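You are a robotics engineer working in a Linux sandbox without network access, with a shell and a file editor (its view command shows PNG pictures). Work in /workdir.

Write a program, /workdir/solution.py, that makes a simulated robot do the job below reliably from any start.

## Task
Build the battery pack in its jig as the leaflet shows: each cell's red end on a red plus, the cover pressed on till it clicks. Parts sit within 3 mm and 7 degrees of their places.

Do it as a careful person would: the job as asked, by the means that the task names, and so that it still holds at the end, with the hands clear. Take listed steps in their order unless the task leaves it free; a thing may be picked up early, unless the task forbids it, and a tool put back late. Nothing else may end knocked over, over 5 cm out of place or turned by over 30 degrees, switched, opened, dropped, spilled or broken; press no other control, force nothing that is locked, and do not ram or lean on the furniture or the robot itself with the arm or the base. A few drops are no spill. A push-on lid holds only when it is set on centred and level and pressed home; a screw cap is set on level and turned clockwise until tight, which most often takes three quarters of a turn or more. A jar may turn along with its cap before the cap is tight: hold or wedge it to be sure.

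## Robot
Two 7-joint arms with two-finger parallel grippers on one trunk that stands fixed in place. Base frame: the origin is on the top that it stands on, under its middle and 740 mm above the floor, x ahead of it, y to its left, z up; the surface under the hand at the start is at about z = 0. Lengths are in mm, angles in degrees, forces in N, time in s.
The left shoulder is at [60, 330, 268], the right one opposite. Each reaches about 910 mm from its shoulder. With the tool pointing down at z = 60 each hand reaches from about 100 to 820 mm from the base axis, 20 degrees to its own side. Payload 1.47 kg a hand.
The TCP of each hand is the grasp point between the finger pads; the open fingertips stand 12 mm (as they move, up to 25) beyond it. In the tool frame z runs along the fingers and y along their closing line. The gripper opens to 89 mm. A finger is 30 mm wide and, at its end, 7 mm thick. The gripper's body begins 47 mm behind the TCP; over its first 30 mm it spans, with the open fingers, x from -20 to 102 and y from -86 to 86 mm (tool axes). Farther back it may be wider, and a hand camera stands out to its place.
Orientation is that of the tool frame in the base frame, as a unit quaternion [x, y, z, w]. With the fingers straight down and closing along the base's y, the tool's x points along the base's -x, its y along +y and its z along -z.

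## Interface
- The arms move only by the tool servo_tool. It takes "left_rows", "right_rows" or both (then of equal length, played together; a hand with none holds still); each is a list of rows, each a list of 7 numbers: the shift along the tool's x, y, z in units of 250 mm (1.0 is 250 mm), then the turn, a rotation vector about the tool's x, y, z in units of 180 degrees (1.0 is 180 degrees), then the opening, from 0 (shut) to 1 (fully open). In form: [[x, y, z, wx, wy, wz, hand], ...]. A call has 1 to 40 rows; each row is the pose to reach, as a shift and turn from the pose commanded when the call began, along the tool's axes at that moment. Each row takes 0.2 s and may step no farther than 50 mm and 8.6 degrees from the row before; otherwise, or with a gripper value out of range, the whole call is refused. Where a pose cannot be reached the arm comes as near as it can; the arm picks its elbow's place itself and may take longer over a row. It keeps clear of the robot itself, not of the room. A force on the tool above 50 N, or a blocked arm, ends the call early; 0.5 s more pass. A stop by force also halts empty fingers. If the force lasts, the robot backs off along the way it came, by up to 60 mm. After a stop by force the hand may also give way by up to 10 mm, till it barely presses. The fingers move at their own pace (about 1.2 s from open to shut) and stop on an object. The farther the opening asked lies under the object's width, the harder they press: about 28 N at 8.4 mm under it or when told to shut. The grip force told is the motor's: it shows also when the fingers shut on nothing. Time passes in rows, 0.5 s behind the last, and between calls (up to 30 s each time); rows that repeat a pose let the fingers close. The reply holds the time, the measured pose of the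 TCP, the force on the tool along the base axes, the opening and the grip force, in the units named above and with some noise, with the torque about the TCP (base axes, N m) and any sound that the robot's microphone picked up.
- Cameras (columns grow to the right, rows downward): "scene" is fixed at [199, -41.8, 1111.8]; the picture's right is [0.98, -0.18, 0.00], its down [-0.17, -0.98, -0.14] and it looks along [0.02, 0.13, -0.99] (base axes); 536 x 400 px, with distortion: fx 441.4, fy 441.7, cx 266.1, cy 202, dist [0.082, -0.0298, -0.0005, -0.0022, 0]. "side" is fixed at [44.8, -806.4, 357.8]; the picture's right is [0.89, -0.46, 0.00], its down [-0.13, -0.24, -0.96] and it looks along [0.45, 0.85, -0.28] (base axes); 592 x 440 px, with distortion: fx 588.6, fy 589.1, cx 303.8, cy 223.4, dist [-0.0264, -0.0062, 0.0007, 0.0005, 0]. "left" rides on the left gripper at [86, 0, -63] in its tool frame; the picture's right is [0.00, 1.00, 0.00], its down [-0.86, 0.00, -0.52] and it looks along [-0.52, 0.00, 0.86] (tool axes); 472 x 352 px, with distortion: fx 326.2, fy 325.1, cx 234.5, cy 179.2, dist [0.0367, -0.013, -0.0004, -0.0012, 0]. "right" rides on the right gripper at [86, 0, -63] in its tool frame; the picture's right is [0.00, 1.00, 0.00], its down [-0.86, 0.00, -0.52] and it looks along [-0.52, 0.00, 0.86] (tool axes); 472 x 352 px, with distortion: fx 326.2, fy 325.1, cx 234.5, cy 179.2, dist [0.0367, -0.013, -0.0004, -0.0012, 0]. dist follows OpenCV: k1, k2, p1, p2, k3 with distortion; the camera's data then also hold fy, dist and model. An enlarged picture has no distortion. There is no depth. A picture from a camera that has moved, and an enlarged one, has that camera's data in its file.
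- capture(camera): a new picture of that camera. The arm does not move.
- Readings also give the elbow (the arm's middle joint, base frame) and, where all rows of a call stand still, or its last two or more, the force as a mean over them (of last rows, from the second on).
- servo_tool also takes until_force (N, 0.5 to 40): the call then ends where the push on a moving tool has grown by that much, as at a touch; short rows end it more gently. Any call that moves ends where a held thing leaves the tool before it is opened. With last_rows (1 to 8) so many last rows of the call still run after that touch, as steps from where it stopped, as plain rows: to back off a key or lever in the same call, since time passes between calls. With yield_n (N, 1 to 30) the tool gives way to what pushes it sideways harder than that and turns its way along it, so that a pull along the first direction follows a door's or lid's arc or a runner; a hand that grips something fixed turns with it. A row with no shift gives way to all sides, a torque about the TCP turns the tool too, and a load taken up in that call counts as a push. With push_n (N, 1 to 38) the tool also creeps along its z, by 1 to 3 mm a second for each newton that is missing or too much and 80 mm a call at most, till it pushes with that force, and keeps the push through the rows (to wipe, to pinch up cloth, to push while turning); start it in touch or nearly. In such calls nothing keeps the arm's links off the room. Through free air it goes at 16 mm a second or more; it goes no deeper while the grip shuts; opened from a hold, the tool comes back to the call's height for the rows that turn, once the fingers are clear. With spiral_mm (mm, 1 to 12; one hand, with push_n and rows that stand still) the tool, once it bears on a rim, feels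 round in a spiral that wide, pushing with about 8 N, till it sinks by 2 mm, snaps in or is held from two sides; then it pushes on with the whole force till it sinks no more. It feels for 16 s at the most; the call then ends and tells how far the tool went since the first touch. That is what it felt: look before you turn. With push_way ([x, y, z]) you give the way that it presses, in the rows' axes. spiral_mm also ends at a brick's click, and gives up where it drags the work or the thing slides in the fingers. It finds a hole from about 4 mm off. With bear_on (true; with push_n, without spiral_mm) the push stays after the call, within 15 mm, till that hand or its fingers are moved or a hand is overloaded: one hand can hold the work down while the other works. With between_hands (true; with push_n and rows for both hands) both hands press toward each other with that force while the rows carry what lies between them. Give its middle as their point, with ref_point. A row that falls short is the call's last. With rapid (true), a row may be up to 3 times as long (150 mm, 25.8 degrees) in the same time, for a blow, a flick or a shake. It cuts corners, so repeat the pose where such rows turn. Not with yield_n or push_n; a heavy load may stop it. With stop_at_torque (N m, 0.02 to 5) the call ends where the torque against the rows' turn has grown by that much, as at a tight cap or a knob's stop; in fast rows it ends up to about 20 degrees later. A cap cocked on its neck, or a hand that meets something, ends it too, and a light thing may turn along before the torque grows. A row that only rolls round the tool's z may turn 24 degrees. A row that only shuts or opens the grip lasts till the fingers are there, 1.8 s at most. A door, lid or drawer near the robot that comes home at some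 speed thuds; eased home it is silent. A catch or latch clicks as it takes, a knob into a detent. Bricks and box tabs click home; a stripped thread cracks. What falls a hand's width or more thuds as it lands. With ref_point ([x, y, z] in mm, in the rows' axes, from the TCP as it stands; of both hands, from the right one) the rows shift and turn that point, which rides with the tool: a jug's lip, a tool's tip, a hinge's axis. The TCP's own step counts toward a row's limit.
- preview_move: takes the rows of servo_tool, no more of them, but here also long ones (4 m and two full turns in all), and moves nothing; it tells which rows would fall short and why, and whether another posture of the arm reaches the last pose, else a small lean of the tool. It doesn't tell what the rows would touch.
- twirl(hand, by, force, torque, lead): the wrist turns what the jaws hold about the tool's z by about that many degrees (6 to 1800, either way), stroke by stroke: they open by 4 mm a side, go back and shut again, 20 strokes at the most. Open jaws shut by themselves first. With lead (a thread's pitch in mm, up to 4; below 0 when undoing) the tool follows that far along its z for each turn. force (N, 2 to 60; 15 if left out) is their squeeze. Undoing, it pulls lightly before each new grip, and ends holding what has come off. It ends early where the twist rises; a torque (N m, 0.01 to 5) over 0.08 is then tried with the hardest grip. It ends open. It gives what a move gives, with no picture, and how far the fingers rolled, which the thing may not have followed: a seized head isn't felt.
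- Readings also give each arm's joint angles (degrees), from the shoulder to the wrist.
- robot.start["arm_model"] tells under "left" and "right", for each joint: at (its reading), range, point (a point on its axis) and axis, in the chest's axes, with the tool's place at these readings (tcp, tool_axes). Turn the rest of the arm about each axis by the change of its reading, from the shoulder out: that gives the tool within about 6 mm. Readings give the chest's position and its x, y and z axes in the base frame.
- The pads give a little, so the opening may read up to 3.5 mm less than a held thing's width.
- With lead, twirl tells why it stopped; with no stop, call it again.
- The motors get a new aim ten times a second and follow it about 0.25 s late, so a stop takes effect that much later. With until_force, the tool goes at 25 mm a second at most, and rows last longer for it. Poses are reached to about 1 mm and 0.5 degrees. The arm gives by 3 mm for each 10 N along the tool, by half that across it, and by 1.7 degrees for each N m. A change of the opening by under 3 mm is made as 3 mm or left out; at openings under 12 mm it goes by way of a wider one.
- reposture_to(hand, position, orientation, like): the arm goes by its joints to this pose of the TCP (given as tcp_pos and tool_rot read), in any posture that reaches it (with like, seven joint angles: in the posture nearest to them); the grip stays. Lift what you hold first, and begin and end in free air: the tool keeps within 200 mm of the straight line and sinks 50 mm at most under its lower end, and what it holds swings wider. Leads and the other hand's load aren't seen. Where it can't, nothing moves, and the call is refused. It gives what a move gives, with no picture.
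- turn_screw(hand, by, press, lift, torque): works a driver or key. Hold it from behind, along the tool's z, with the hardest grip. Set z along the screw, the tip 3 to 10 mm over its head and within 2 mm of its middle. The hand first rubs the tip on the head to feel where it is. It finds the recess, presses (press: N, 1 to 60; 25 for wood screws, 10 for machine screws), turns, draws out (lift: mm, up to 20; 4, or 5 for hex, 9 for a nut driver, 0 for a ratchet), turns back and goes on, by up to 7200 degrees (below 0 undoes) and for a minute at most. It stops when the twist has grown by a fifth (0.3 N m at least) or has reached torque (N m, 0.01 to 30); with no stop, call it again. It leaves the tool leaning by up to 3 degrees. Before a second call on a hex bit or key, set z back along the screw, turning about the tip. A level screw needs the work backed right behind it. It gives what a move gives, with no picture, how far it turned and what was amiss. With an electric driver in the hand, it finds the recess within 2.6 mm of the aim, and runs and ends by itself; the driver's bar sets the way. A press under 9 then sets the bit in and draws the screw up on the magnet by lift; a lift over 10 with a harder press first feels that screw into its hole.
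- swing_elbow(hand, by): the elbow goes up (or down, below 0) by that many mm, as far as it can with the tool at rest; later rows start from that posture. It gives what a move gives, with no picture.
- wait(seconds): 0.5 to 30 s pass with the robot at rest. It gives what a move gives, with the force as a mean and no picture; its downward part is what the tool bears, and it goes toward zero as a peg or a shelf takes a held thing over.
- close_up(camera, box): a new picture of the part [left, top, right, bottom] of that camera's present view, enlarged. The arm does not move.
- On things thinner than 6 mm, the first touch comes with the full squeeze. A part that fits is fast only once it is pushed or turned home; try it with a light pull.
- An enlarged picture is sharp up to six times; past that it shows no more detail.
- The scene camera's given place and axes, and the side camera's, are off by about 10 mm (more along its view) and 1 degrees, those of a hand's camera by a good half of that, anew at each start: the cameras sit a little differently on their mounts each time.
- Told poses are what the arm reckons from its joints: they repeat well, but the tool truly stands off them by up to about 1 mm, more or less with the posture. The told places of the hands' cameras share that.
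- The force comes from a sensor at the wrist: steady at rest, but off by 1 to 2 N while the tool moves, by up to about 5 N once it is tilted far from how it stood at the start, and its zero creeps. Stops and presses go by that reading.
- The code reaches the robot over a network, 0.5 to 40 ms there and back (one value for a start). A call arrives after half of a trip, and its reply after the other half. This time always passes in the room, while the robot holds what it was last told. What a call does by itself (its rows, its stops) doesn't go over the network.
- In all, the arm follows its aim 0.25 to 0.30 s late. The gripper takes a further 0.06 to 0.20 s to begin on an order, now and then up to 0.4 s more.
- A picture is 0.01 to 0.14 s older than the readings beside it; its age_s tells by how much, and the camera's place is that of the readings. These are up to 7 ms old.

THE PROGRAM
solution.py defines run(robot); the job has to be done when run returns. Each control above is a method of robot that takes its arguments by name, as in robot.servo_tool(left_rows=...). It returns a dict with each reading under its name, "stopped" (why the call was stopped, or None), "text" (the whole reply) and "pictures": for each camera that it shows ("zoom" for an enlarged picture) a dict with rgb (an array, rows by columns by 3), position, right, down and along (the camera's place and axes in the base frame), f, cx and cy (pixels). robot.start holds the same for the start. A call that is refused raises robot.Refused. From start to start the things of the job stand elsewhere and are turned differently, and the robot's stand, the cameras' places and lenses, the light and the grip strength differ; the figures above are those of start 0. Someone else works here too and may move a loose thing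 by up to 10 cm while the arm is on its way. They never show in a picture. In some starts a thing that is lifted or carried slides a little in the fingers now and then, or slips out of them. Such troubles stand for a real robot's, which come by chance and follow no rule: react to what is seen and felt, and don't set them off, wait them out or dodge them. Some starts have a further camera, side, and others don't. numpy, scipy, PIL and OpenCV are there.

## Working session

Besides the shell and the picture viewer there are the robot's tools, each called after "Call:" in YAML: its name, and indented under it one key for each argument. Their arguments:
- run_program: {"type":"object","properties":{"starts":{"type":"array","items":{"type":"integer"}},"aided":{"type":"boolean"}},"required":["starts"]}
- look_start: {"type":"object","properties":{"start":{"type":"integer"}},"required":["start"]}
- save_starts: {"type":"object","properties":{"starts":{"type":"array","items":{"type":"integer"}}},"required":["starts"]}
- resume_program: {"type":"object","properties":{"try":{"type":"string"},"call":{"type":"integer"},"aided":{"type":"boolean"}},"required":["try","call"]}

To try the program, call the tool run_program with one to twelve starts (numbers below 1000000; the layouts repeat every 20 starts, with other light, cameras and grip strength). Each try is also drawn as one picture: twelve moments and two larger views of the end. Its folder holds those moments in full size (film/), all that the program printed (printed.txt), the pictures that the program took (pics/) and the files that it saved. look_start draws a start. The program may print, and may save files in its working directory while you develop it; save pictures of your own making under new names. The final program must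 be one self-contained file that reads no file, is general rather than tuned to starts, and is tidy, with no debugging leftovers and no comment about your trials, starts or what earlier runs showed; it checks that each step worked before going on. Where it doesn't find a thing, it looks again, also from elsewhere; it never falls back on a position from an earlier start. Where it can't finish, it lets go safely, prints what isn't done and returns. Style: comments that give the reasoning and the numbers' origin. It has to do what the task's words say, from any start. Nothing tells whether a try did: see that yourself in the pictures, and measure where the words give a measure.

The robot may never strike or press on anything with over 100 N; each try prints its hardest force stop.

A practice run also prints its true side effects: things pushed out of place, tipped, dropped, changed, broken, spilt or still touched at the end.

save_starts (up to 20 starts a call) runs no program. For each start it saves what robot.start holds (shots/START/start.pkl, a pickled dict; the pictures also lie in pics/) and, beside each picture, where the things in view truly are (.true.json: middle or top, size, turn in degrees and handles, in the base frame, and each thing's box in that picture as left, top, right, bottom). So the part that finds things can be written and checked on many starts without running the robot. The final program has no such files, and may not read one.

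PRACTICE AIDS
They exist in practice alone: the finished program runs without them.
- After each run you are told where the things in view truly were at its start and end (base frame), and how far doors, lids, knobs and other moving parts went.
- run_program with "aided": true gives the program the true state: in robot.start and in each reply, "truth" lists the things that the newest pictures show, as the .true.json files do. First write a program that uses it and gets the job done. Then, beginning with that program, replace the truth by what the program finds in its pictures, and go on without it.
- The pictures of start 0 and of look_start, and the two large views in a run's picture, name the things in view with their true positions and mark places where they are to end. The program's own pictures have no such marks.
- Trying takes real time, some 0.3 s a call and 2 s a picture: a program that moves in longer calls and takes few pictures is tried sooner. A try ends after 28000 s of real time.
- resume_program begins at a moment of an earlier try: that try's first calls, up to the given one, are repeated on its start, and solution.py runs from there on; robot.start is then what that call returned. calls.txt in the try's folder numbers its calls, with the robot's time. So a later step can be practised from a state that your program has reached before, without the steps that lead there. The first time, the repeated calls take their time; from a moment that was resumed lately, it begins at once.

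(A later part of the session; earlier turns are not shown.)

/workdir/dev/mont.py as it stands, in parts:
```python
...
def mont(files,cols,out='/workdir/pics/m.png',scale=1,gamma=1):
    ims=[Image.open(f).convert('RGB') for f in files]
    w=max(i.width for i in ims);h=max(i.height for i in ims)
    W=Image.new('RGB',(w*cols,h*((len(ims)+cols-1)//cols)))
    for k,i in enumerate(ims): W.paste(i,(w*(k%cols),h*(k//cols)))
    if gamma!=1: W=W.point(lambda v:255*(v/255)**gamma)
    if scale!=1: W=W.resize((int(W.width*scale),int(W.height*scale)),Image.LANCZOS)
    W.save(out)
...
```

```bash
cd /workdir && ls -la . src dev runs | head -100 && cat src/10_head.py && cat src/20_arm.py
```

```text
.:
total 48
drwxr-xr-x  8 agent agent  4096 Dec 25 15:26 .
drwxr-xr-x 22 root  root   4096 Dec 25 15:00 ..
drwxr-xr-x  2 agent agent  4096 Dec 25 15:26 dev
drwxr-xr-x  2 agent agent  4096 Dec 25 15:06 pics
drwxr-xr-x 16 agent agent  4096 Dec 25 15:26 runs
drwxr-xr-x 22 agent agent  4096 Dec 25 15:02 shots
-rw-r--r--  1 agent agent 14275 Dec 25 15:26 solution.py
drwxr-xr-x  2 agent agent  4096 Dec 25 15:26 src
drwxr-xr-x  3 agent agent  4096 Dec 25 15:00 start0

dev:
total 41408
drwxr-xr-x 2 agent agent     4096 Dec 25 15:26 .
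drwxr-xr-x 8 agent agent     4096 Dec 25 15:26 ..
-rw-r--r-- 1 agent agent     3212 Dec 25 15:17 cal0.py
-rw-r--r-- 1 agent agent      224 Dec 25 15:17 cal5.npy
-rw-r--r-- 1 agent agent      922 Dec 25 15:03 e1.py
-rw-r--r-- 1 agent agent      784 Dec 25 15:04 e2.py
-rw-r--r-- 1 agent agent      628 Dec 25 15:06 e3.py
-rw-r--r-- 1 agent agent     1280 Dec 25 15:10 e4.py
-rw-r--r-- 1 agent agent     2170 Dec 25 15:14 e5.py
-rw-r--r-- 1 agent agent     1753 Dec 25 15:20 e6.py
-rw-r--r-- 1 agent agent     1177 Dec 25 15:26 e7.py
-rw-r--r-- 1 agent agent     1863 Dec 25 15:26 harness.py
-rw-r--r-- 1 agent agent     3957 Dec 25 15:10 ik0.py
-rw-r--r-- 1 agent agent     1293 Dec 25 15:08 kin.py
-rwxr-xr-x 1 agent agent       57 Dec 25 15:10 last.sh
-rw-r--r-- 1 agent agent     3049 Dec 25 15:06 lib0.py
-rw-r--r-- 1 agent agent      890 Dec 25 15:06 mont.py
-rw-r--r-- 1 agent agent     2293 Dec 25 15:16 tomo.py
-rw-r--r-- 1 agent agent     2178 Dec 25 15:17 tri.py
-rw-r--r-- 1 agent agent     1739 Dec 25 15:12 util.py
-rw-r--r-- 1 agent agent 42318826 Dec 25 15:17 views.pkl

runs:
total 64
drwxr-xr-x 16 agent agent 4096 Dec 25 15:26 .
drwxr-xr-x  8 agent agent 4096 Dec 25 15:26 ..
drwxr-xr-x  4 agent agent 4096 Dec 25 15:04 002_start0
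drwxr-xr-x  4 agent agent 4096 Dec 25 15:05 003_start0
drwxr-xr-x  4 agent agent 4096 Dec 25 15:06 004_start3
drwxr-xr-x  4 agent agent 4096 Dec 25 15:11 005_start3
drwxr-xr-x  4 agent agent 4096 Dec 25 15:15 006_start3
drwxr-xr-x  4 agent agent 4096 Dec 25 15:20 007_start16
drwxr-xr-x  4 agent agent 4096 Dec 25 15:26 008_start0
drwxr-xr-x  4 agent agent 4096 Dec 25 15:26 008_start1
drwxr-xr-x  4 agent agent 4096 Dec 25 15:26 008_start10
drwxr-xr-x  4 agent agent 4096 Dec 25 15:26 008_start15
drwxr-xr-x  4 agent agent 4096 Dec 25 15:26 008_start16
drwxr-xr-x  4 agent agent 4096 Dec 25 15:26 008_start19
drwxr-xr-x  4 agent agent 4096 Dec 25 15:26 008_start3
drwxr-xr-x  4 agent agent 4096 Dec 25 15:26 008_start7

src:
total 24
drwxr-xr-x 2 agent agent 4096 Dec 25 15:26 .
drwxr-xr-x 8 agent agent 4096 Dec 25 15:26 ..
-rw-r--r-- 1 agent agent 2751 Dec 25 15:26 10_head.py
-rw-r--r-- 1 agent agent 8484 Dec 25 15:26 20_arm.py
"""Builds the battery pack in its jig, in the leaflet's order.

Three cells, the two cells between them, two contact strips, the circuit board, the
release button, the cover.  The right arm does all of it with its own camera: the bench
stands in a corner, where the left arm has no room for its elbow.

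Lengths are in mm, angles in degrees, forces in N; a pose is a 4 x 4 matrix.  Sizes of the
parts were triangulated from enlarged hand-camera pictures and are good to about 0.3 mm.
"""
import itertools
import math

import cv2
import numpy as np
from scipy.spatial.transform import Rotation


class Trouble(Exception):
    """A step went wrong, but may be tried again."""


class GiveUp(Exception):
    """The job cannot be finished."""


# ----------------------------------------------------------------------------- geometry

def rot(axis, degrees):
    """Rotation matrix about 'x', 'y' or 'z'."""
    c, s = math.cos(math.radians(degrees)), math.sin(math.radians(degrees))
    return np.array({'x': [[1, 0, 0], [0, c, -s], [0, s, c]],
                     'y': [[c, 0, s], [0, 1, 0], [-s, 0, c]],
                     'z': [[c, -s, 0], [s, c, 0], [0, 0, 1]]}[axis], float)


def pose(place=(0, 0, 0), turn=None):
    matrix = np.eye(4)
    matrix[:3, 3] = place
    if turn is not None:
        matrix[:3, :3] = turn
    return matrix


def inverse(matrix):
    return pose(-matrix[:3, :3].T @ matrix[:3, 3], matrix[:3, :3].T)


def carried(matrix, points):
    return np.asarray(points, float) @ matrix[:3, :3].T + matrix[:3, 3]


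def raised(matrix, height):
    return pose((0, 0, height)) @ matrix


def nudge(six):
    """Pose from a shift and a rotation vector."""
    return pose(six[:3], Rotation.from_rotvec(six[3:], degrees=True).as_matrix())


def six_of(matrix):
    return np.r_[matrix[:3, 3], Rotation.from_matrix(matrix[:3, :3]).as_rotvec(degrees=True)]


def apart(first, second):
    """Distance and angle between two poses."""
    six = six_of(inverse(first) @ second)
    return np.linalg.norm(six[:3]), np.linalg.norm(six[3:])


def heading(matrix):
    return math.degrees(math.atan2(matrix[1, 0], matrix[0, 0]))


def slant(matrix):
    """Angle between a pose's z axis and the vertical."""
    return math.degrees(math.acos(min(1.0, abs(matrix[2, 2]))))


def wrap(degrees):
    return (degrees + 180) % 360 - 180


def unit(vector):
    return vector / np.linalg.norm(vector)


def corners(low, high):
    return np.array(list(itertools.product(*zip(low, high))), float)


def downward(yaw, pitch=0.0):
    """Tool turn with the fingers down and the camera looking toward the heading yaw;
    a pitch swings fingers and camera further that way."""
    return rot('z', yaw) @ rot('y', -pitch) @ np.diag([-1.0, 1.0, -1.0])


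# ---------------------------------------------------------------------------------- arm

FULL_OPENING = 89.0


def tip_reach(opening):
    """How far the fingertips stand beyond the TCP.  They swing on links of 55 mm, which
    matches touches on the bench at nine openings to 0.3 mm."""
    return 25.2 - 55 + math.sqrt(55 ** 2 - ((opening - 18) / 2) ** 2)


def finger_boxes(opening):
    """Pads, their backing bars and the links, as (low, high) in the tool frame."""
    tip, half = tip_reach(opening), opening / 2
    boxes = []
    for x, inner, outer, back, front in ((16, 0, 6.2, 40, 0), (8, 6, 12.5, 40, 7), (14, 2, 20, 60, 36)):
        boxes.append(((-x, half + inner, tip - back), (x, half + outer, tip - front)))
        boxes.append(((-x, -half - outer, tip - back), (x, -half - inner, tip - front)))
    return boxes


def hand_points(opening):
    """Outermost points of the gripper, its camera and the wrist, in the tool frame."""
    half = opening / 2
    boxes = finger_boxes(opening) + [
        ((-8, -half - 42, -77), (8, half + 42, -55)),      # outer links
        ((-22, -50, -80), (22, 50, -47)),                  # body
        ((60, -20, -85), (102, 20, -47)),                  # camera
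        ((-60, -16, -125), (60, 16, -85)),                 # its bracket and counterpart
        ((-45, -45, -270), (45, 45, -150))]                # wrist
    return np.vstack([corners(*box) for box in boxes])


class Kinematics:
    """Closed form for this arm: three joints meet in the shoulder, two in the wrist, and
    the last axis stands beside the wrist.  The link sizes come from the robot's model."""

    def __init__(self, start, side):
        model = start['arm_model'][side]
        chest = pose(start['chest position'], np.array(start['chest axes']).T)
        moved, points, axes = chest, [], []
        for angle, point, axis in zip(model['at'], model['point'], model['axis']):
            points.append(carried(moved, point))
            axes.append(moved[:3, :3] @ axis)
            to_zero = nudge(np.r_[0, 0, 0, -angle * unit(np.array(axis))])
            moved = moved @ pose(point) @ to_zero @ inverse(pose(point))
        self.shoulder = points[0]
        self.upper, self.fore = points[3] - points[0], points[4] - points[3]
        self.hand = carried(moved, model['tcp']) - points[4]
        self.signs = np.array([np.sign(axis[2 - k % 2]) for k, axis in enumerate(axes)])
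        self.limits = np.array(model['range'])
        self.tool = np.diag([-1.0, -1.0, 1.0])      # the tool's axes with all joints at zero

    def forward(self, joints):
        """Tool pose, elbow and wrist."""
        q = joints * self.signs
        turn = rot('z', q[0]) @ rot('y', q[1]) @ rot('z', q[2])
        elbow = self.shoulder + turn @ self.upper
        turn = turn @ rot('y', q[3])
        wrist = elbow + turn @ self.fore
        turn = turn @ rot('z', q[4]) @ rot('y', q[5])
        return pose(wrist + turn @ self.hand, turn @ rot('z', q[6]) @ self.tool), elbow, wrist

    def postures(self, tool):
        """Joint angles that reach a tool pose, for every 4 degrees of the last joint."""
        def frame(first, second):
            normal = unit(np.cross(first, second))
            return np.c_[unit(first), normal, np.cross(unit(first), normal)]

        def angle(sine, cosine):
            return math.degrees(math.atan2(sine, cosine))

        a, b = np.linalg.norm(self.upper), np.linalg.norm(self.fore)
        straight = angle(*self.upper[::2]) - angle(*self.fore[::2])
        found = []
        for q7 in range(-172, 173, 4):
            wrist_turn = tool[:3, :3] @ self.tool @ rot('z', -q7)
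            span = tool[:3, 3] - wrist_turn @ self.hand - self.shoulder
            bend = (span @ span - a * a - b * b) / (2 * a * b)
            if abs(bend) > 1:
                continue
            q4 = straight + math.degrees(math.acos(bend))
            own_span, own_axis = self.upper + rot('y', q4) @ self.fore, rot('y', q4)[:, 2]
            # The forearm's axis lies on a cone about the span, and square to joint 6.
            along, hinge = unit(span), wrist_turn[:, 1]
            cone = own_axis @ unit(own_span)
            across = hinge - (hinge @ along) * along
            share = -cone * (hinge @ along) / (math.sqrt(1 - cone ** 2) * np.linalg.norm(across) + 1e-9)
            if abs(share) > 1:
                continue
            for sign in (1, -1):
                aside = share * unit(across) + sign * math.sqrt(1 - share ** 2) * np.cross(along, unit(across))
                turn = frame(along, aside) @ frame(own_span, own_axis).T
                rest = (turn @ rot('y', q4)).T @ wrist_turn
                q5, q6 = angle(-rest[0, 1], rest[1, 1]), angle(-rest[2, 0], rest[2, 2])
                q1, q3 = angle(turn[1, 2], turn[0, 2]), angle(turn[2, 1], -turn[2, 0])
                q2 = angle(math.hypot(turn[0, 2], turn[1, 2]), turn[2, 2])
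                for shoulder in ((q1, q2, q3), (wrap(q1 + 180), -q2, wrap(q3 + 180))):
                    joints = np.array([*shoulder, q4, q5, q6, q7]) * self.signs
                    if self.margins(joints).min() > 2:
                        found.append(joints)
        return found

    def margins(self, joints):
        return np.minimum(joints - self.limits[:, 0], self.limits[:, 1] - joints)


class Arm:
    """One arm: keeps the commanded pose, from which the rows of a call are counted."""

    def __init__(self, robot, side):
        self.robot, self.side = robot, side
        self.kinematics = Kinematics(robot.start, side)
        self.read(robot.start)
        self.aim, self.aim_opening = self.tool, FULL_OPENING

    def read(self, reply):
        side = self.side
        self.reply = reply
        self.tool = pose(reply[side + '_tcp_pos'], Rotation.from_quat(reply[side + '_tool_rot']).as_matrix())
        self.joints = np.array(reply[side + '_joint angles'], float)
        self.force = np.array(reply[side + '_force'], float)
        self.opening = float(reply[side + '_gripper_width'])

    def rows_to(self, goal, step):
        six = six_of(inverse(self.aim) @ goal)
        count = max(1, math.ceil(np.linalg.norm(six[:3]) / step), math.ceil(np.linalg.norm(six[3:]) / 8))
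        row = np.r_[six[:3] / 250, six[3:] / 180] / count
        return [[*map(float, row * k), self.aim_opening / FULL_OPENING] for k in range(1, count + 1)]

    def servo(self, rows, **options):
        self.read(self.robot.servo_tool(**{self.side + '_rows': rows}, **options))

    def line(self, goal, step=30.0, until=None):
        """Straight move, step mm a row; until is the push that ends it.  True on arrival."""
        origin = self.aim
        step = max(step, apart(origin, goal)[0] / 39)
        self.servo(self.rows_to(goal, step), **({'until_force': until} if until else {}))
        distance, angle = apart(self.tool, goal)
        stopped = self.reply['stopped'] or ''
        if not stopped and distance < 3 and angle < 2:      # thrice the arm's stated scatter
            self.aim = goal
            return True
        self.aim = self.tool
        if "on the row's line" in stopped:
            way = six_of(inverse(origin) @ goal)
            got = six_of(inverse(origin) @ self.tool)[:3] @ way[:3] / max(way[:3] @ way[:3], 1e-6)
            self.aim = origin @ nudge(way * got)
        return False

    def can_reach(self, goal):
        """Asks the robot whether a straight move would be cut short by a limit or its own body."""
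        reply = self.robot.preview_move(**{self.side + '_rows': self.rows_to(goal, 20)})
        return 'would fall short' not in reply['text']

    def set_opening(self, opening):
        self.aim_opening = float(np.clip(opening, 0, FULL_OPENING))
        self.servo(self.rows_to(self.aim, 1))

    def jump(self, joints):
        """Moves along the straight line in joint space.  False if the robot refuses."""
        goal = self.kinematics.forward(joints)[0]
        try:
            self.read(self.robot.reposture_to(
                hand=self.side, position=goal[:3, 3].tolist(), like=joints.tolist(),
                orientation=Rotation.from_matrix(goal[:3, :3]).as_quat().tolist()))
        except self.robot.Refused:
            return False
        self.aim = goal
        if self.reply['stopped']:
            self.aim = self.tool
            raise Trouble('the move was stopped: ' + self.reply['stopped'])
        return True

    def rest(self):
        self.read(self.robot.wait(seconds=0.5))
```

```bash
cd /workdir && cat dev/harness.py dev/e7.py dev/util.py dev/mont.py dev/last.sh; cat runs/008_start0/calls.log; ls runs/008_start0 runs/008_start0/pics
```

```text
# ===== development harness (not part of the final program) =====
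import pickle as _pk, time as _tm
class _Rec:
    def __init__(s, robot):
        s._r = robot; s.start = robot.start; s.Refused = robot.Refused; s.log = [('start', {}, robot.start)]; s.f = open('calls.log', 'w')
    def __getattr__(s, name):
        fn = getattr(s._r, name)
        def call(**k):
            try:
                r = fn(**k)
            except s.Refused as e:
                s.log.append((name, k, str(e))); print(len(s.log)-1, name, 'REFUSED', e, {a: np.round(b, 1).tolist() for a, b in k.items() if a in ('position', 'like')}, file=s.f, flush=True); raise
            s.log.append((name, k, r))
            opt = {a: b for a, b in k.items() if not a.endswith('rows') and a not in ('hand', 'position', 'orientation', 'like', 'camera')}
            if 'right_tcp_pos' in r:
                extra = {a: b for a, b in r.items() if not a.startswith(('left', 'right_', 'chest', 'right joints')) and a not in ('stopped', 'text', 'time', 'truth', 'pictures')}
                print(len(s.log)-1, name[:5], opt or '', 't', r['time'], r['right_tcp_pos'], 'f', r['right_force'], 'w', r['right_gripper_width'], r['right_gripper_force'], 'q', np.round(r['right_joint angles']).astype(int).tolist(), (r['stopped'] or '')[:150], extra or '', file=s.f, flush=True)
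            else:
                print(len(s.log)-1, name[:7], opt or '', r['text'][:220] if name == 'preview_move' else '', file=s.f, flush=True)
            return r
        return call
_REC = None
def dbg(*a):
    if _REC is not None:
        with np.printoptions(precision=2, suppress=True, linewidth=200):
            print('   #', *a, file=_REC.f, flush=True)
_run = run
def run(robot):
    global _REC
    _REC = _Rec(robot)
    try:
        _run(_REC)
    finally:
        _pk.dump(_REC.log, open('log.pkl', 'wb'))
def run(robot):
    L, A = Arm(robot,'left'), Arm(robot,'right')
    print(L.jump(np.r_[0,-10,0,35,0,120,L.joints[6]]), L.joints)
    A.line(raised(A.aim, 380-A.aim[2,3]))
    def go(T):
        qs=A.kinematics.postures(T); K=A.kinematics
        q=min(qs,key=lambda q: np.maximum(25-K.margins(q),0).sum()*2-K.forward(q)[1][2]*.3+abs(q[4])*.2+np.abs(q-A.joints).sum()*.05)
        ok=A.jump(q); A.rest()
    for x,y,yaw,pitch in ((300,0,0,15),(270,130,0,-15),(270,-110,0,-15),(270,-350,0,-15),(400,-400,0,0)):
        go(pose((x,y,380),downward(yaw,pitch))); robot.capture(camera='right')
    robot.capture(camera='scene')
    t=[t for t in robot.start['truth'] if t['name']=='contact strip'] if isinstance(robot.start['truth'],list) else None
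    c=np.array(min(t,key=lambda t:t['centre'][0])['centre'])+[-84,-206,0]; c[2]=0
    J=pose(c,rot('z',-81))
    go(J@pose((9,0,250),downward(90)))
    for x,y,z,yaw in ((9,40,150,90),(9,40,290,90),(49,0,150,0),(9,-40,150,-90),(-31,0,150,180)):
        go(J@pose((x,y,z),downward(yaw)))
        hw=90 if z<200 else 58; v=(105 if z<200 else 62)
        robot.close_up(camera='right',box=[235-hw,int(v-hw*.746),235+hw,int(v+hw*.746)])
import numpy as np, cv2, pickle, math, glob, json
np.set_printoptions(precision=2,suppress=True,linewidth=150)
def axes(p): return np.array([p['right'],p['down'],p['along']],float)
def Kof(p): return np.array([[p['f'],0,p['cx']],[0,p.get('fy',p['f']),p['cy']],[0,0,1.]])
def project(p,P):
    X=(np.asarray(P,float).reshape(-1,3)-p['position'])@axes(p).T
    x=X[:,:2]/np.maximum(X[:,2:],1e-3)
    if 'dist' in p:
        k1,k2,p1,p2,k3=p['dist']; r2=np.minimum((x**2).sum(1),2); g=1+k1*r2+k2*r2*r2
        x=np.c_[x[:,0]*g+2*p1*x[:,0]*x[:,1]+p2*(r2+2*x[:,0]**2), x[:,1]*g+p1*(r2+2*x[:,1]**2)+2*p2*x[:,0]*x[:,1]]
    return x*[p['f'],p.get('fy',p['f'])]+[p['cx'],p['cy']]
def ray(p,uv):
    x=cv2.undistortPoints(np.asarray(uv,float).reshape(-1,1,2),Kof(p),np.asarray(p.get('dist',np.zeros(5)),float)).reshape(-1,2)
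    return np.c_[x,np.ones(len(x))]@axes(p)
def onz(p,uv,z):
    d=ray(p,uv); return p['position']+d*((z-p['position'][2])/d[:,2:])
def ortho(p,o,yaw,xr,yr,z,res):
    a=math.radians(yaw); ex=np.array([math.cos(a),math.sin(a),0]); ey=np.array([-math.sin(a),math.cos(a),0])
    xs=np.arange(xr[0],xr[1],res); ys=np.arange(yr[1],yr[0],-res); X,Y=np.meshgrid(xs,ys)
    P=np.array([o[0],o[1],z])+X[...,None]*ex+Y[...,None]*ey
    uv=project(p,P).reshape(*X.shape,2).astype(np.float32)
    return cv2.remap(p['rgb'],uv[...,0],uv[...,1],cv2.INTER_CUBIC)
def save(n,im): cv2.imwrite('/workdir/pics/'+n+'.png',np.ascontiguousarray(im[...,::-1]))
def start(k): return pickle.load(open(f'/workdir/shots/{k}/start.pkl','rb'))
def truth(k):
    seen={}
    for f in glob.glob(f'/workdir/shots/{k}/pics/*.true.json'):
        for t in json.load(open(f))['things']: seen[(t['name'],tuple(t['centre']))]=t
    return list(seen.values())
import sys,glob
from PIL import Image
def last(): return sorted(glob.glob('/workdir/runs/*'))[-1]
def mont(files,cols,out='/workdir/pics/m.png',scale=1,gamma=1):
    ims=[Image.open(f).convert('RGB') for f in files]
    w=max(i.width for i in ims);h=max(i.height for i in ims)
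    W=Image.new('RGB',(w*cols,h*((len(ims)+cols-1)//cols)))
    for k,i in enumerate(ims): W.paste(i,(w*(k%cols),h*(k//cols)))
    if gamma!=1: W=W.point(lambda v:255*(v/255)**gamma)
    if scale!=1: W=W.resize((int(W.width*scale),int(W.height*scale)),Image.LANCZOS)
    W.save(out)
if __name__=='__main__':
    d=sys.argv[1]; d=last() if d=='-' else glob.glob(f'/workdir/runs/{d}*')[0]
    cols=int(sys.argv[2]); scale=float(sys.argv[3]); g=float(sys.argv[4])
    fs=[]
    for n in sys.argv[5:]: fs+=sorted(glob.glob(f'{d}/{n}.png'))
    mont(fs,cols,scale=scale,gamma=g); print([f.split('/')[-1] for f in fs])
#!/bin/bash
ls -d /workdir/runs/* | sort | tail -${1:-1}
1 repos  t 2.5 [550.1, -330.8, 216.1] f [0.0, 0.0, 0.1] w 88.8 0.1 q [105, -38, -89, 111, -40, 74, -151]  
2 servo  t 4.2 [550.0, -331.1, 380.7] f [0.0, -0.1, -0.2] w 88.8 0.0 q [109, -31, -83, 86, -31, 96, -157]  
3 repos  t 6.5 [300.2, 0.1, 379.9] f [0.0, -0.2, 0.2] w 88.8 0.1 q [77, -20, -12, 114, -18, 80, -113]  
4 wait {'seconds': 0.5} t 7.5 [300.2, 0.1, 379.7] f [0.0, -0.4, 0.2] w 88.8 0.1 q [77, -20, -13, 114, -18, 79, -113]  
5 capture  
6 repos  t 9.1 [270.6, 130.5, 380.1] f [-0.1, -0.3, -0.1] w 88.8 0.2 q [59, 14, 0, 74, 13, 99, -120]  
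7 wait {'seconds': 0.5} t 10.1 [270.5, 130.2, 380.1] f [-0.1, -0.1, -0.1] w 88.8 0.1 q [58, 14, 0, 75, 13, 99, -120]  
8 capture  
9 repos  t 11.8 [270.0, -110.1, 379.7] f [-0.3, 0.1, 0.1] w 88.8 0.1 q [53, -24, -11, 114, 6, 100, -136]  
10 wait {'seconds': 0.5} t 12.8 [270.0, -110.0, 379.7] f [-0.3, 0.0, 0.0] w 88.8 0.0 q [53, -24, -11, 114, 6, 100, -136]  
11 capture  
12 repos  t 14.1 [269.9, -350.2, 379.9] f [0.1, 0.0, -0.1] w 88.8 0.1 q [58, -51, -33, 121, -18, 116, -148]  
13 wait {'seconds': 0.5} t 15.1 [269.9, -349.8, 380.1] f [-0.2, 0.2, -0.2] w 88.8 0.0 q [58, -51, -33, 121, -18, 116, -148]  
14 capture  
15 repos  t 21.6 [400.6, -400.3, 380.3] f [-0.3, 0.0, -0.2] w 88.8 0.0 q [-66, -34, 37, 114, 20, 93, 148]  
16 wait {'seconds': 0.5} t 22.7 [400.4, -400.1, 380.3] f [-0.3, -0.1, -0.2] w 88.8 0.1 q [-66, -34, 37, 114, 20, 93, 148]  
17 capture  
18 capture  
19 repos  t 28.9 [259.1, 64.6, 249.2] f [0.0, -0.3, -0.1] w 88.8 0.0 q [15, -9, 46, 120, 7, 66, -131]  
20 wait {'seconds': 0.5} t 29.9 [259.3, 64.5, 249.4] f [0.0, -0.2, -0.2] w 88.8 0.1 q [15, -9, 46, 120, 7, 66, -131]  
21 repos  t 31.2 [298.8, 71.4, 149.5] f [-0.1, -0.2, -0.3] w 88.8 0.1 q [36, 6, 24, 124, -3, 51, -128]  
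22 wait {'seconds': 0.5} t 32.2 [298.9, 71.3, 149.7] f [-0.1, -0.2, 0.0] w 88.8 0.0 q [36, 6, 24, 124, -3, 50, -128]  
23 close_u {'box': [145, 37, 325, 172]} 
24 repos  t 33.5 [298.9, 71.2, 289.9] f [-0.5, -0.1, -0.1] w 88.8 0.1 q [10, -4, 48, 110, 3, 73, -132]  
25 wait {'seconds': 0.5} t 34.5 [298.8, 71.3, 289.5] f [-0.1, 0.0, -0.2] w 88.8 0.0 q [10, -4, 48, 110, 3, 73, -132]  
26 close_u {'box': [177, 18, 293, 105]} 
27 repos  t 37.0 [266.3, 25.5, 150.3] f [0.0, 0.0, 0.1] w 88.8 0.0 q [14, -7, 46, 136, 7, 49, -44]  
28 wait {'seconds': 0.5} t 38.0 [266.0, 25.4, 150.0] f [-0.1, -0.1, 0.1] w 88.8 0.0 q [14, -7, 46, 136, 7, 49, -44]  
29 close_u {'box': [145, 37, 325, 172]} 
30 repos  t 40.7 [220.0, 58.4, 150.0] f [-0.1, -0.1, 0.0] w 88.8 0.0 q [23, -5, 44, 134, 4, 49, 55]  
31 wait {'seconds': 0.5} t 41.8 [220.0, 58.3, 149.9] f [-0.1, -0.1, -0.1] w 88.8 0.1 q [23, -5, 44, 134, 4, 49, 55]  
32 close_u {'box': [145, 37, 325, 172]} 
33 repos  t 44.3 [252.9, 104.9, 150.0] f [-0.3, -0.2, 0.0] w 88.8 0.0 q [57, 6, 10, 123, -1, 51, 148]  
34 wait {'seconds': 0.5} t 45.3 [252.7, 104.6, 150.0] f [-0.3, -0.2, 0.1] w 88.8 0.1 q [57, 6, 10, 123, -1, 51, 148]  
35 close_u {'box': [145, 37, 325, 172]} 
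runs/008_start0:
calls.log
calls.txt
film
film.png
log.pkl
pics
printed.txt
solution.py

runs/008_start0/pics:
000_left.json
000_left.png
000_right.json
000_right.png
000_scene.json
000_scene.png
000_side.json
000_side.png
006_right.json
006_right.png
009_right.json
009_right.png
013_right.json
013_right.png
016_right.json
016_right.png
020_right.json
020_right.png
021_scene.json
021_scene.png
027_zoom.json
027_zoom.png
031_zoom.json
031_zoom.png
034_zoom.json
034_zoom.png
038_zoom.json
038_zoom.png
041_zoom.json
041_zoom.png
```

```bash
cd /workdir && python3 dev/mont.py 008_start0 3 1 1 'pics/0[0-2][1-9]_right' 'pics/020_right' 'pics/021_scene' && cp pics/m.png pics/m0.png && python3 dev/mont.py 008_start0 3 1 1 'pics/*_zoom' 'pics/000_scene'; grep -l REFUSED runs/008*/calls.log
```

```text
['006_right.png', '009_right.png', '013_right.png', '016_right.png', '020_right.png', '021_scene.png']
['027_zoom.png', '031_zoom.png', '034_zoom.png', '038_zoom.png', '041_zoom.png', '000_scene.png']
```

View /workdir/pics/m0.png

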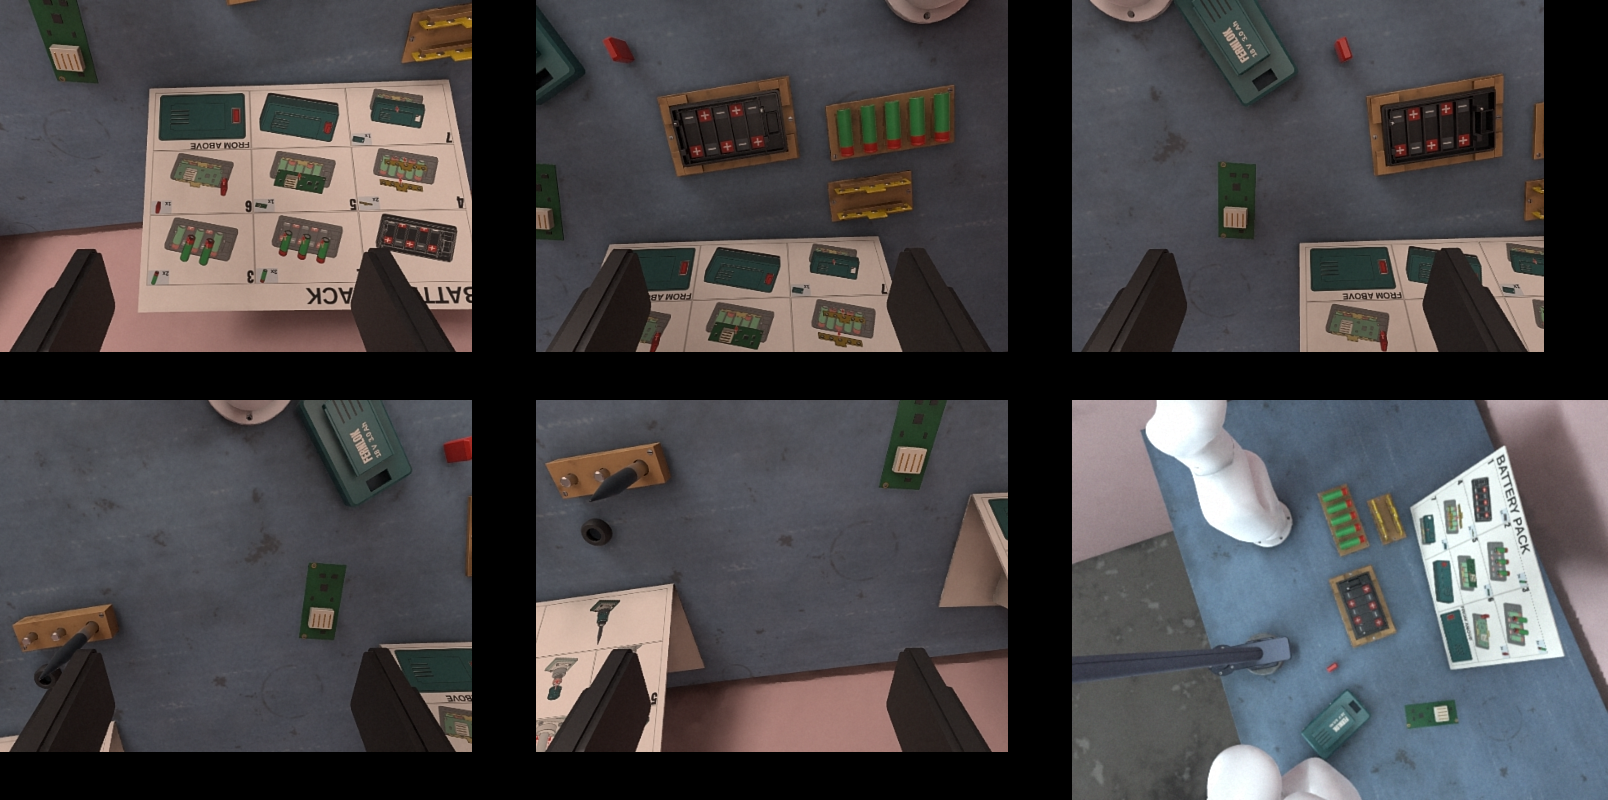

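View /workdir/pics/m.png

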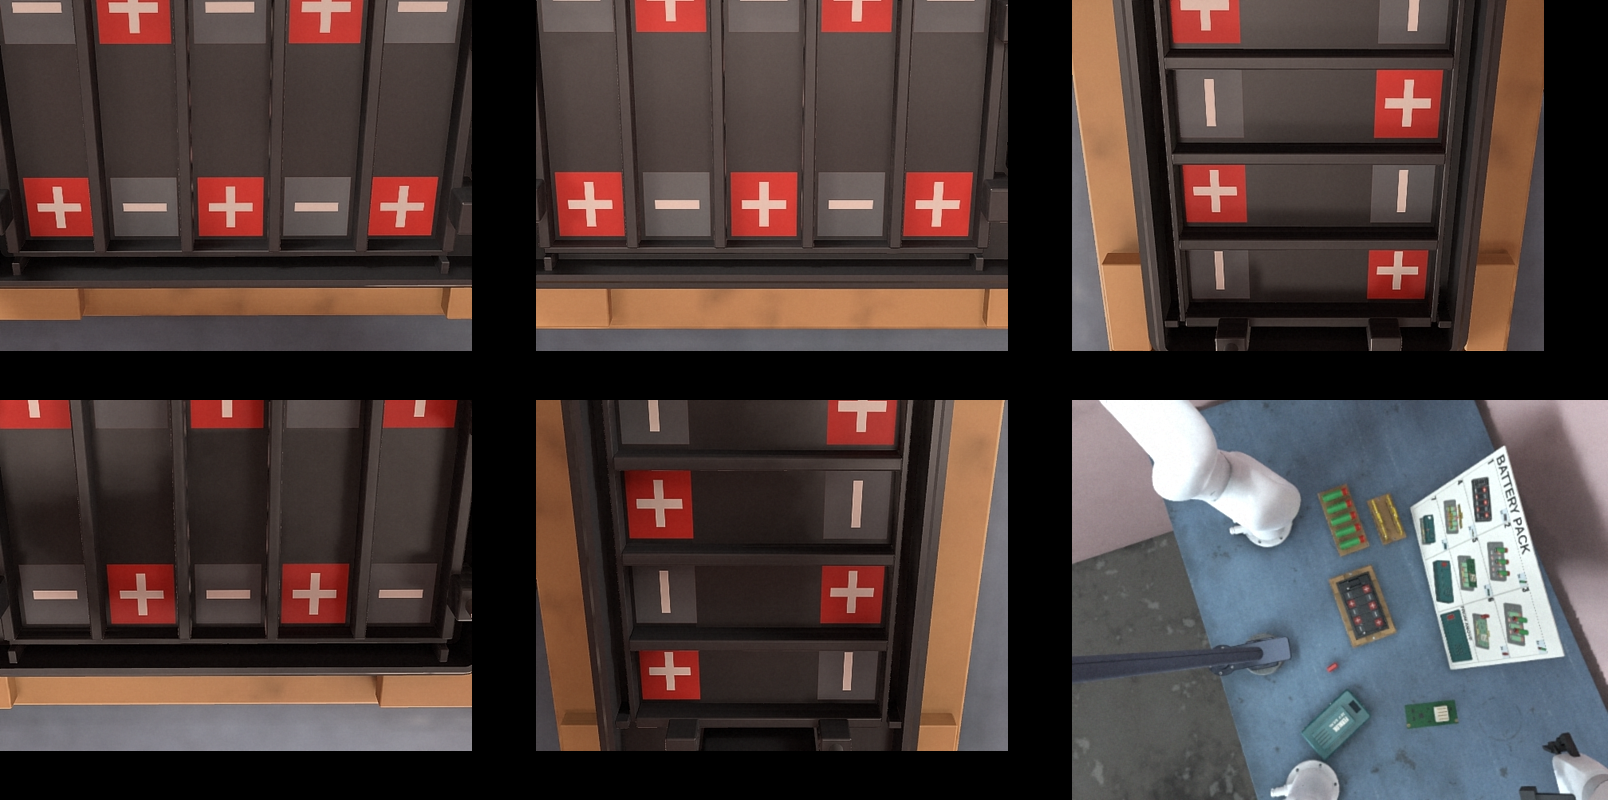

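```bash
cd /workdir && cat > dev/t1.py <<'E'
import sys; sys.path.insert(0,'dev')
from util import *
from mont import mont
fs=[]
for k in (1,3,7,10,15,16,19):
    f=sorted(glob.glob(f'runs/008_start{k}/pics/*_right.png'))
    fs+=[f[2],f[4]]
mont(fs[:12],4,scale=0.85)
log=pickle.load(open('runs/008_start1/log.pkl','rb'))
for n,k,r in log:
    if n=='capture': print(r.keys()); print(r['pictures']['right'].keys()); [print(t) for t in r['truth']]; break
for n,k,r in log:
    if n=='close_up': p=r['pictures']['zoom']; print({a:b for a,b in p.items() if a!='rgb'}); break
print({a:b for a,b in log[0][2]['pictures']['right'].items() if a!='rgb'})
E
python3 dev/t1.py
```

```text
dict_keys(['stopped', 'text', 'taken', 'truth', 'pictures'])
dict_keys(['position', 'right', 'down', 'along', 'f', 'cx', 'cy', 'fy', 'dist', 'model', 'age_s', 'rgb'])
{'name': 'battery cell', 'centre': [242.0, 216.0, 15.0], 'size': [18.0, 18.0, 65.0], 'yaw': -81.0, 'tilt': 90, 'foot_top_z': [6.0, 24.0]}
{'name': 'battery cell', 'centre': [248.0, 184.0, 15.0], 'size': [18.0, 18.0, 65.0], 'yaw': -81.0, 'tilt': 90, 'foot_top_z': [6.0, 24.0]}
{'name': 'battery cell', 'centre': [253.0, 151.0, 15.0], 'size': [18.0, 18.0, 65.0], 'yaw': -81.0, 'tilt': 90, 'foot_top_z': [6.0, 24.0]}
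{'name': 'battery cell', 'centre': [258.0, 118.0, 15.0], 'size': [18.0, 18.0, 65.0], 'yaw': -81.0, 'tilt': 90, 'foot_top_z': [6.0, 24.0]}
{'name': 'battery cell', 'centre': [264.0, 86.0, 15.0], 'size': [18.0, 18.0, 65.0], 'yaw': -81.0, 'tilt': 90, 'foot_top_z': [6.0, 24.0]}
{'name': 'contact strip', 'centre': [342.0, 130.0, 20.0], 'size': [106.0, 3.0, 32.0], 'yaw': -81.0, 'tilt': 0, 'foot_top_z': [4.0, 36.0]}
{'name': 'contact strip', 'centre': [382.0, 136.0, 20.0], 'size': [106.0, 3.0, 32.0], 'yaw': -81.0, 'tilt': 0, 'foot_top_z': [4.0, 36.0]}
{'name': 'circuit board', 'centre': [498.0, -396.0, 7.0], 'size': [123.0, 56.0, 13.0], 'yaw': -78.0, 'tilt': 0, 'foot_top_z': [0.0, 13.0]}
{'name': 'release button', 'centre': [375.0, -18.0, 23.0], 'size': [12.0, 26.0, 46.0], 'yaw': -162.0, 'tilt': 0, 'foot_top_z': [0.0, 46.0]}
{'name': 'battery cover', 'centre': [206.0, -315.0, 21.0], 'size': [152.0, 87.0, 42.0], 'yaw': 105.0, 'tilt': 0, 'foot_top_z': [0.0, 42.0]}
{'name': 'battery lower shell', 'centre': [258.0, -76.0, 22.0], 'size': [152.0, 87.0, 31.0], 'yaw': -81.0, 'tilt': 0, 'foot_top_z': [6.0, 37.0]}
{'name': 'battery leaflet', 'centre': [542.0, -24.0, 133.0], 'size': [420.0, 193.0, 265.0], 'yaw': -91.0, 'tilt': 0, 'foot_top_z': [0.0, 265.0]}
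{'position': array([214. , -92. , 214.7]), 'right': array([-0.15,  0.99, -0.  ]), 'down': array([0.85, 0.13, 0.52]), 'along': array([ 0.51,  0.08, -0.86]), 'f': 850.8, 'cx': 234.4, 'cy': 369.4, 'age_s': 0.044}
{'position': array([302.3, -50.1, 368. ]), 'right': array([ 0.,  1., -0.]), 'down': array([ 0.86, -0.  ,  0.52]), 'along': array([ 0.52, -0.  , -0.86]), 'f': 326.2, 'cx': 234.5, 'cy': 179.2, 'fy': 325.1, 'dist': array([ 0.04, -0.01, -0.  , -0.  ,  0.  ]), 'model': 'radial', 'age_s': 0.018}
```

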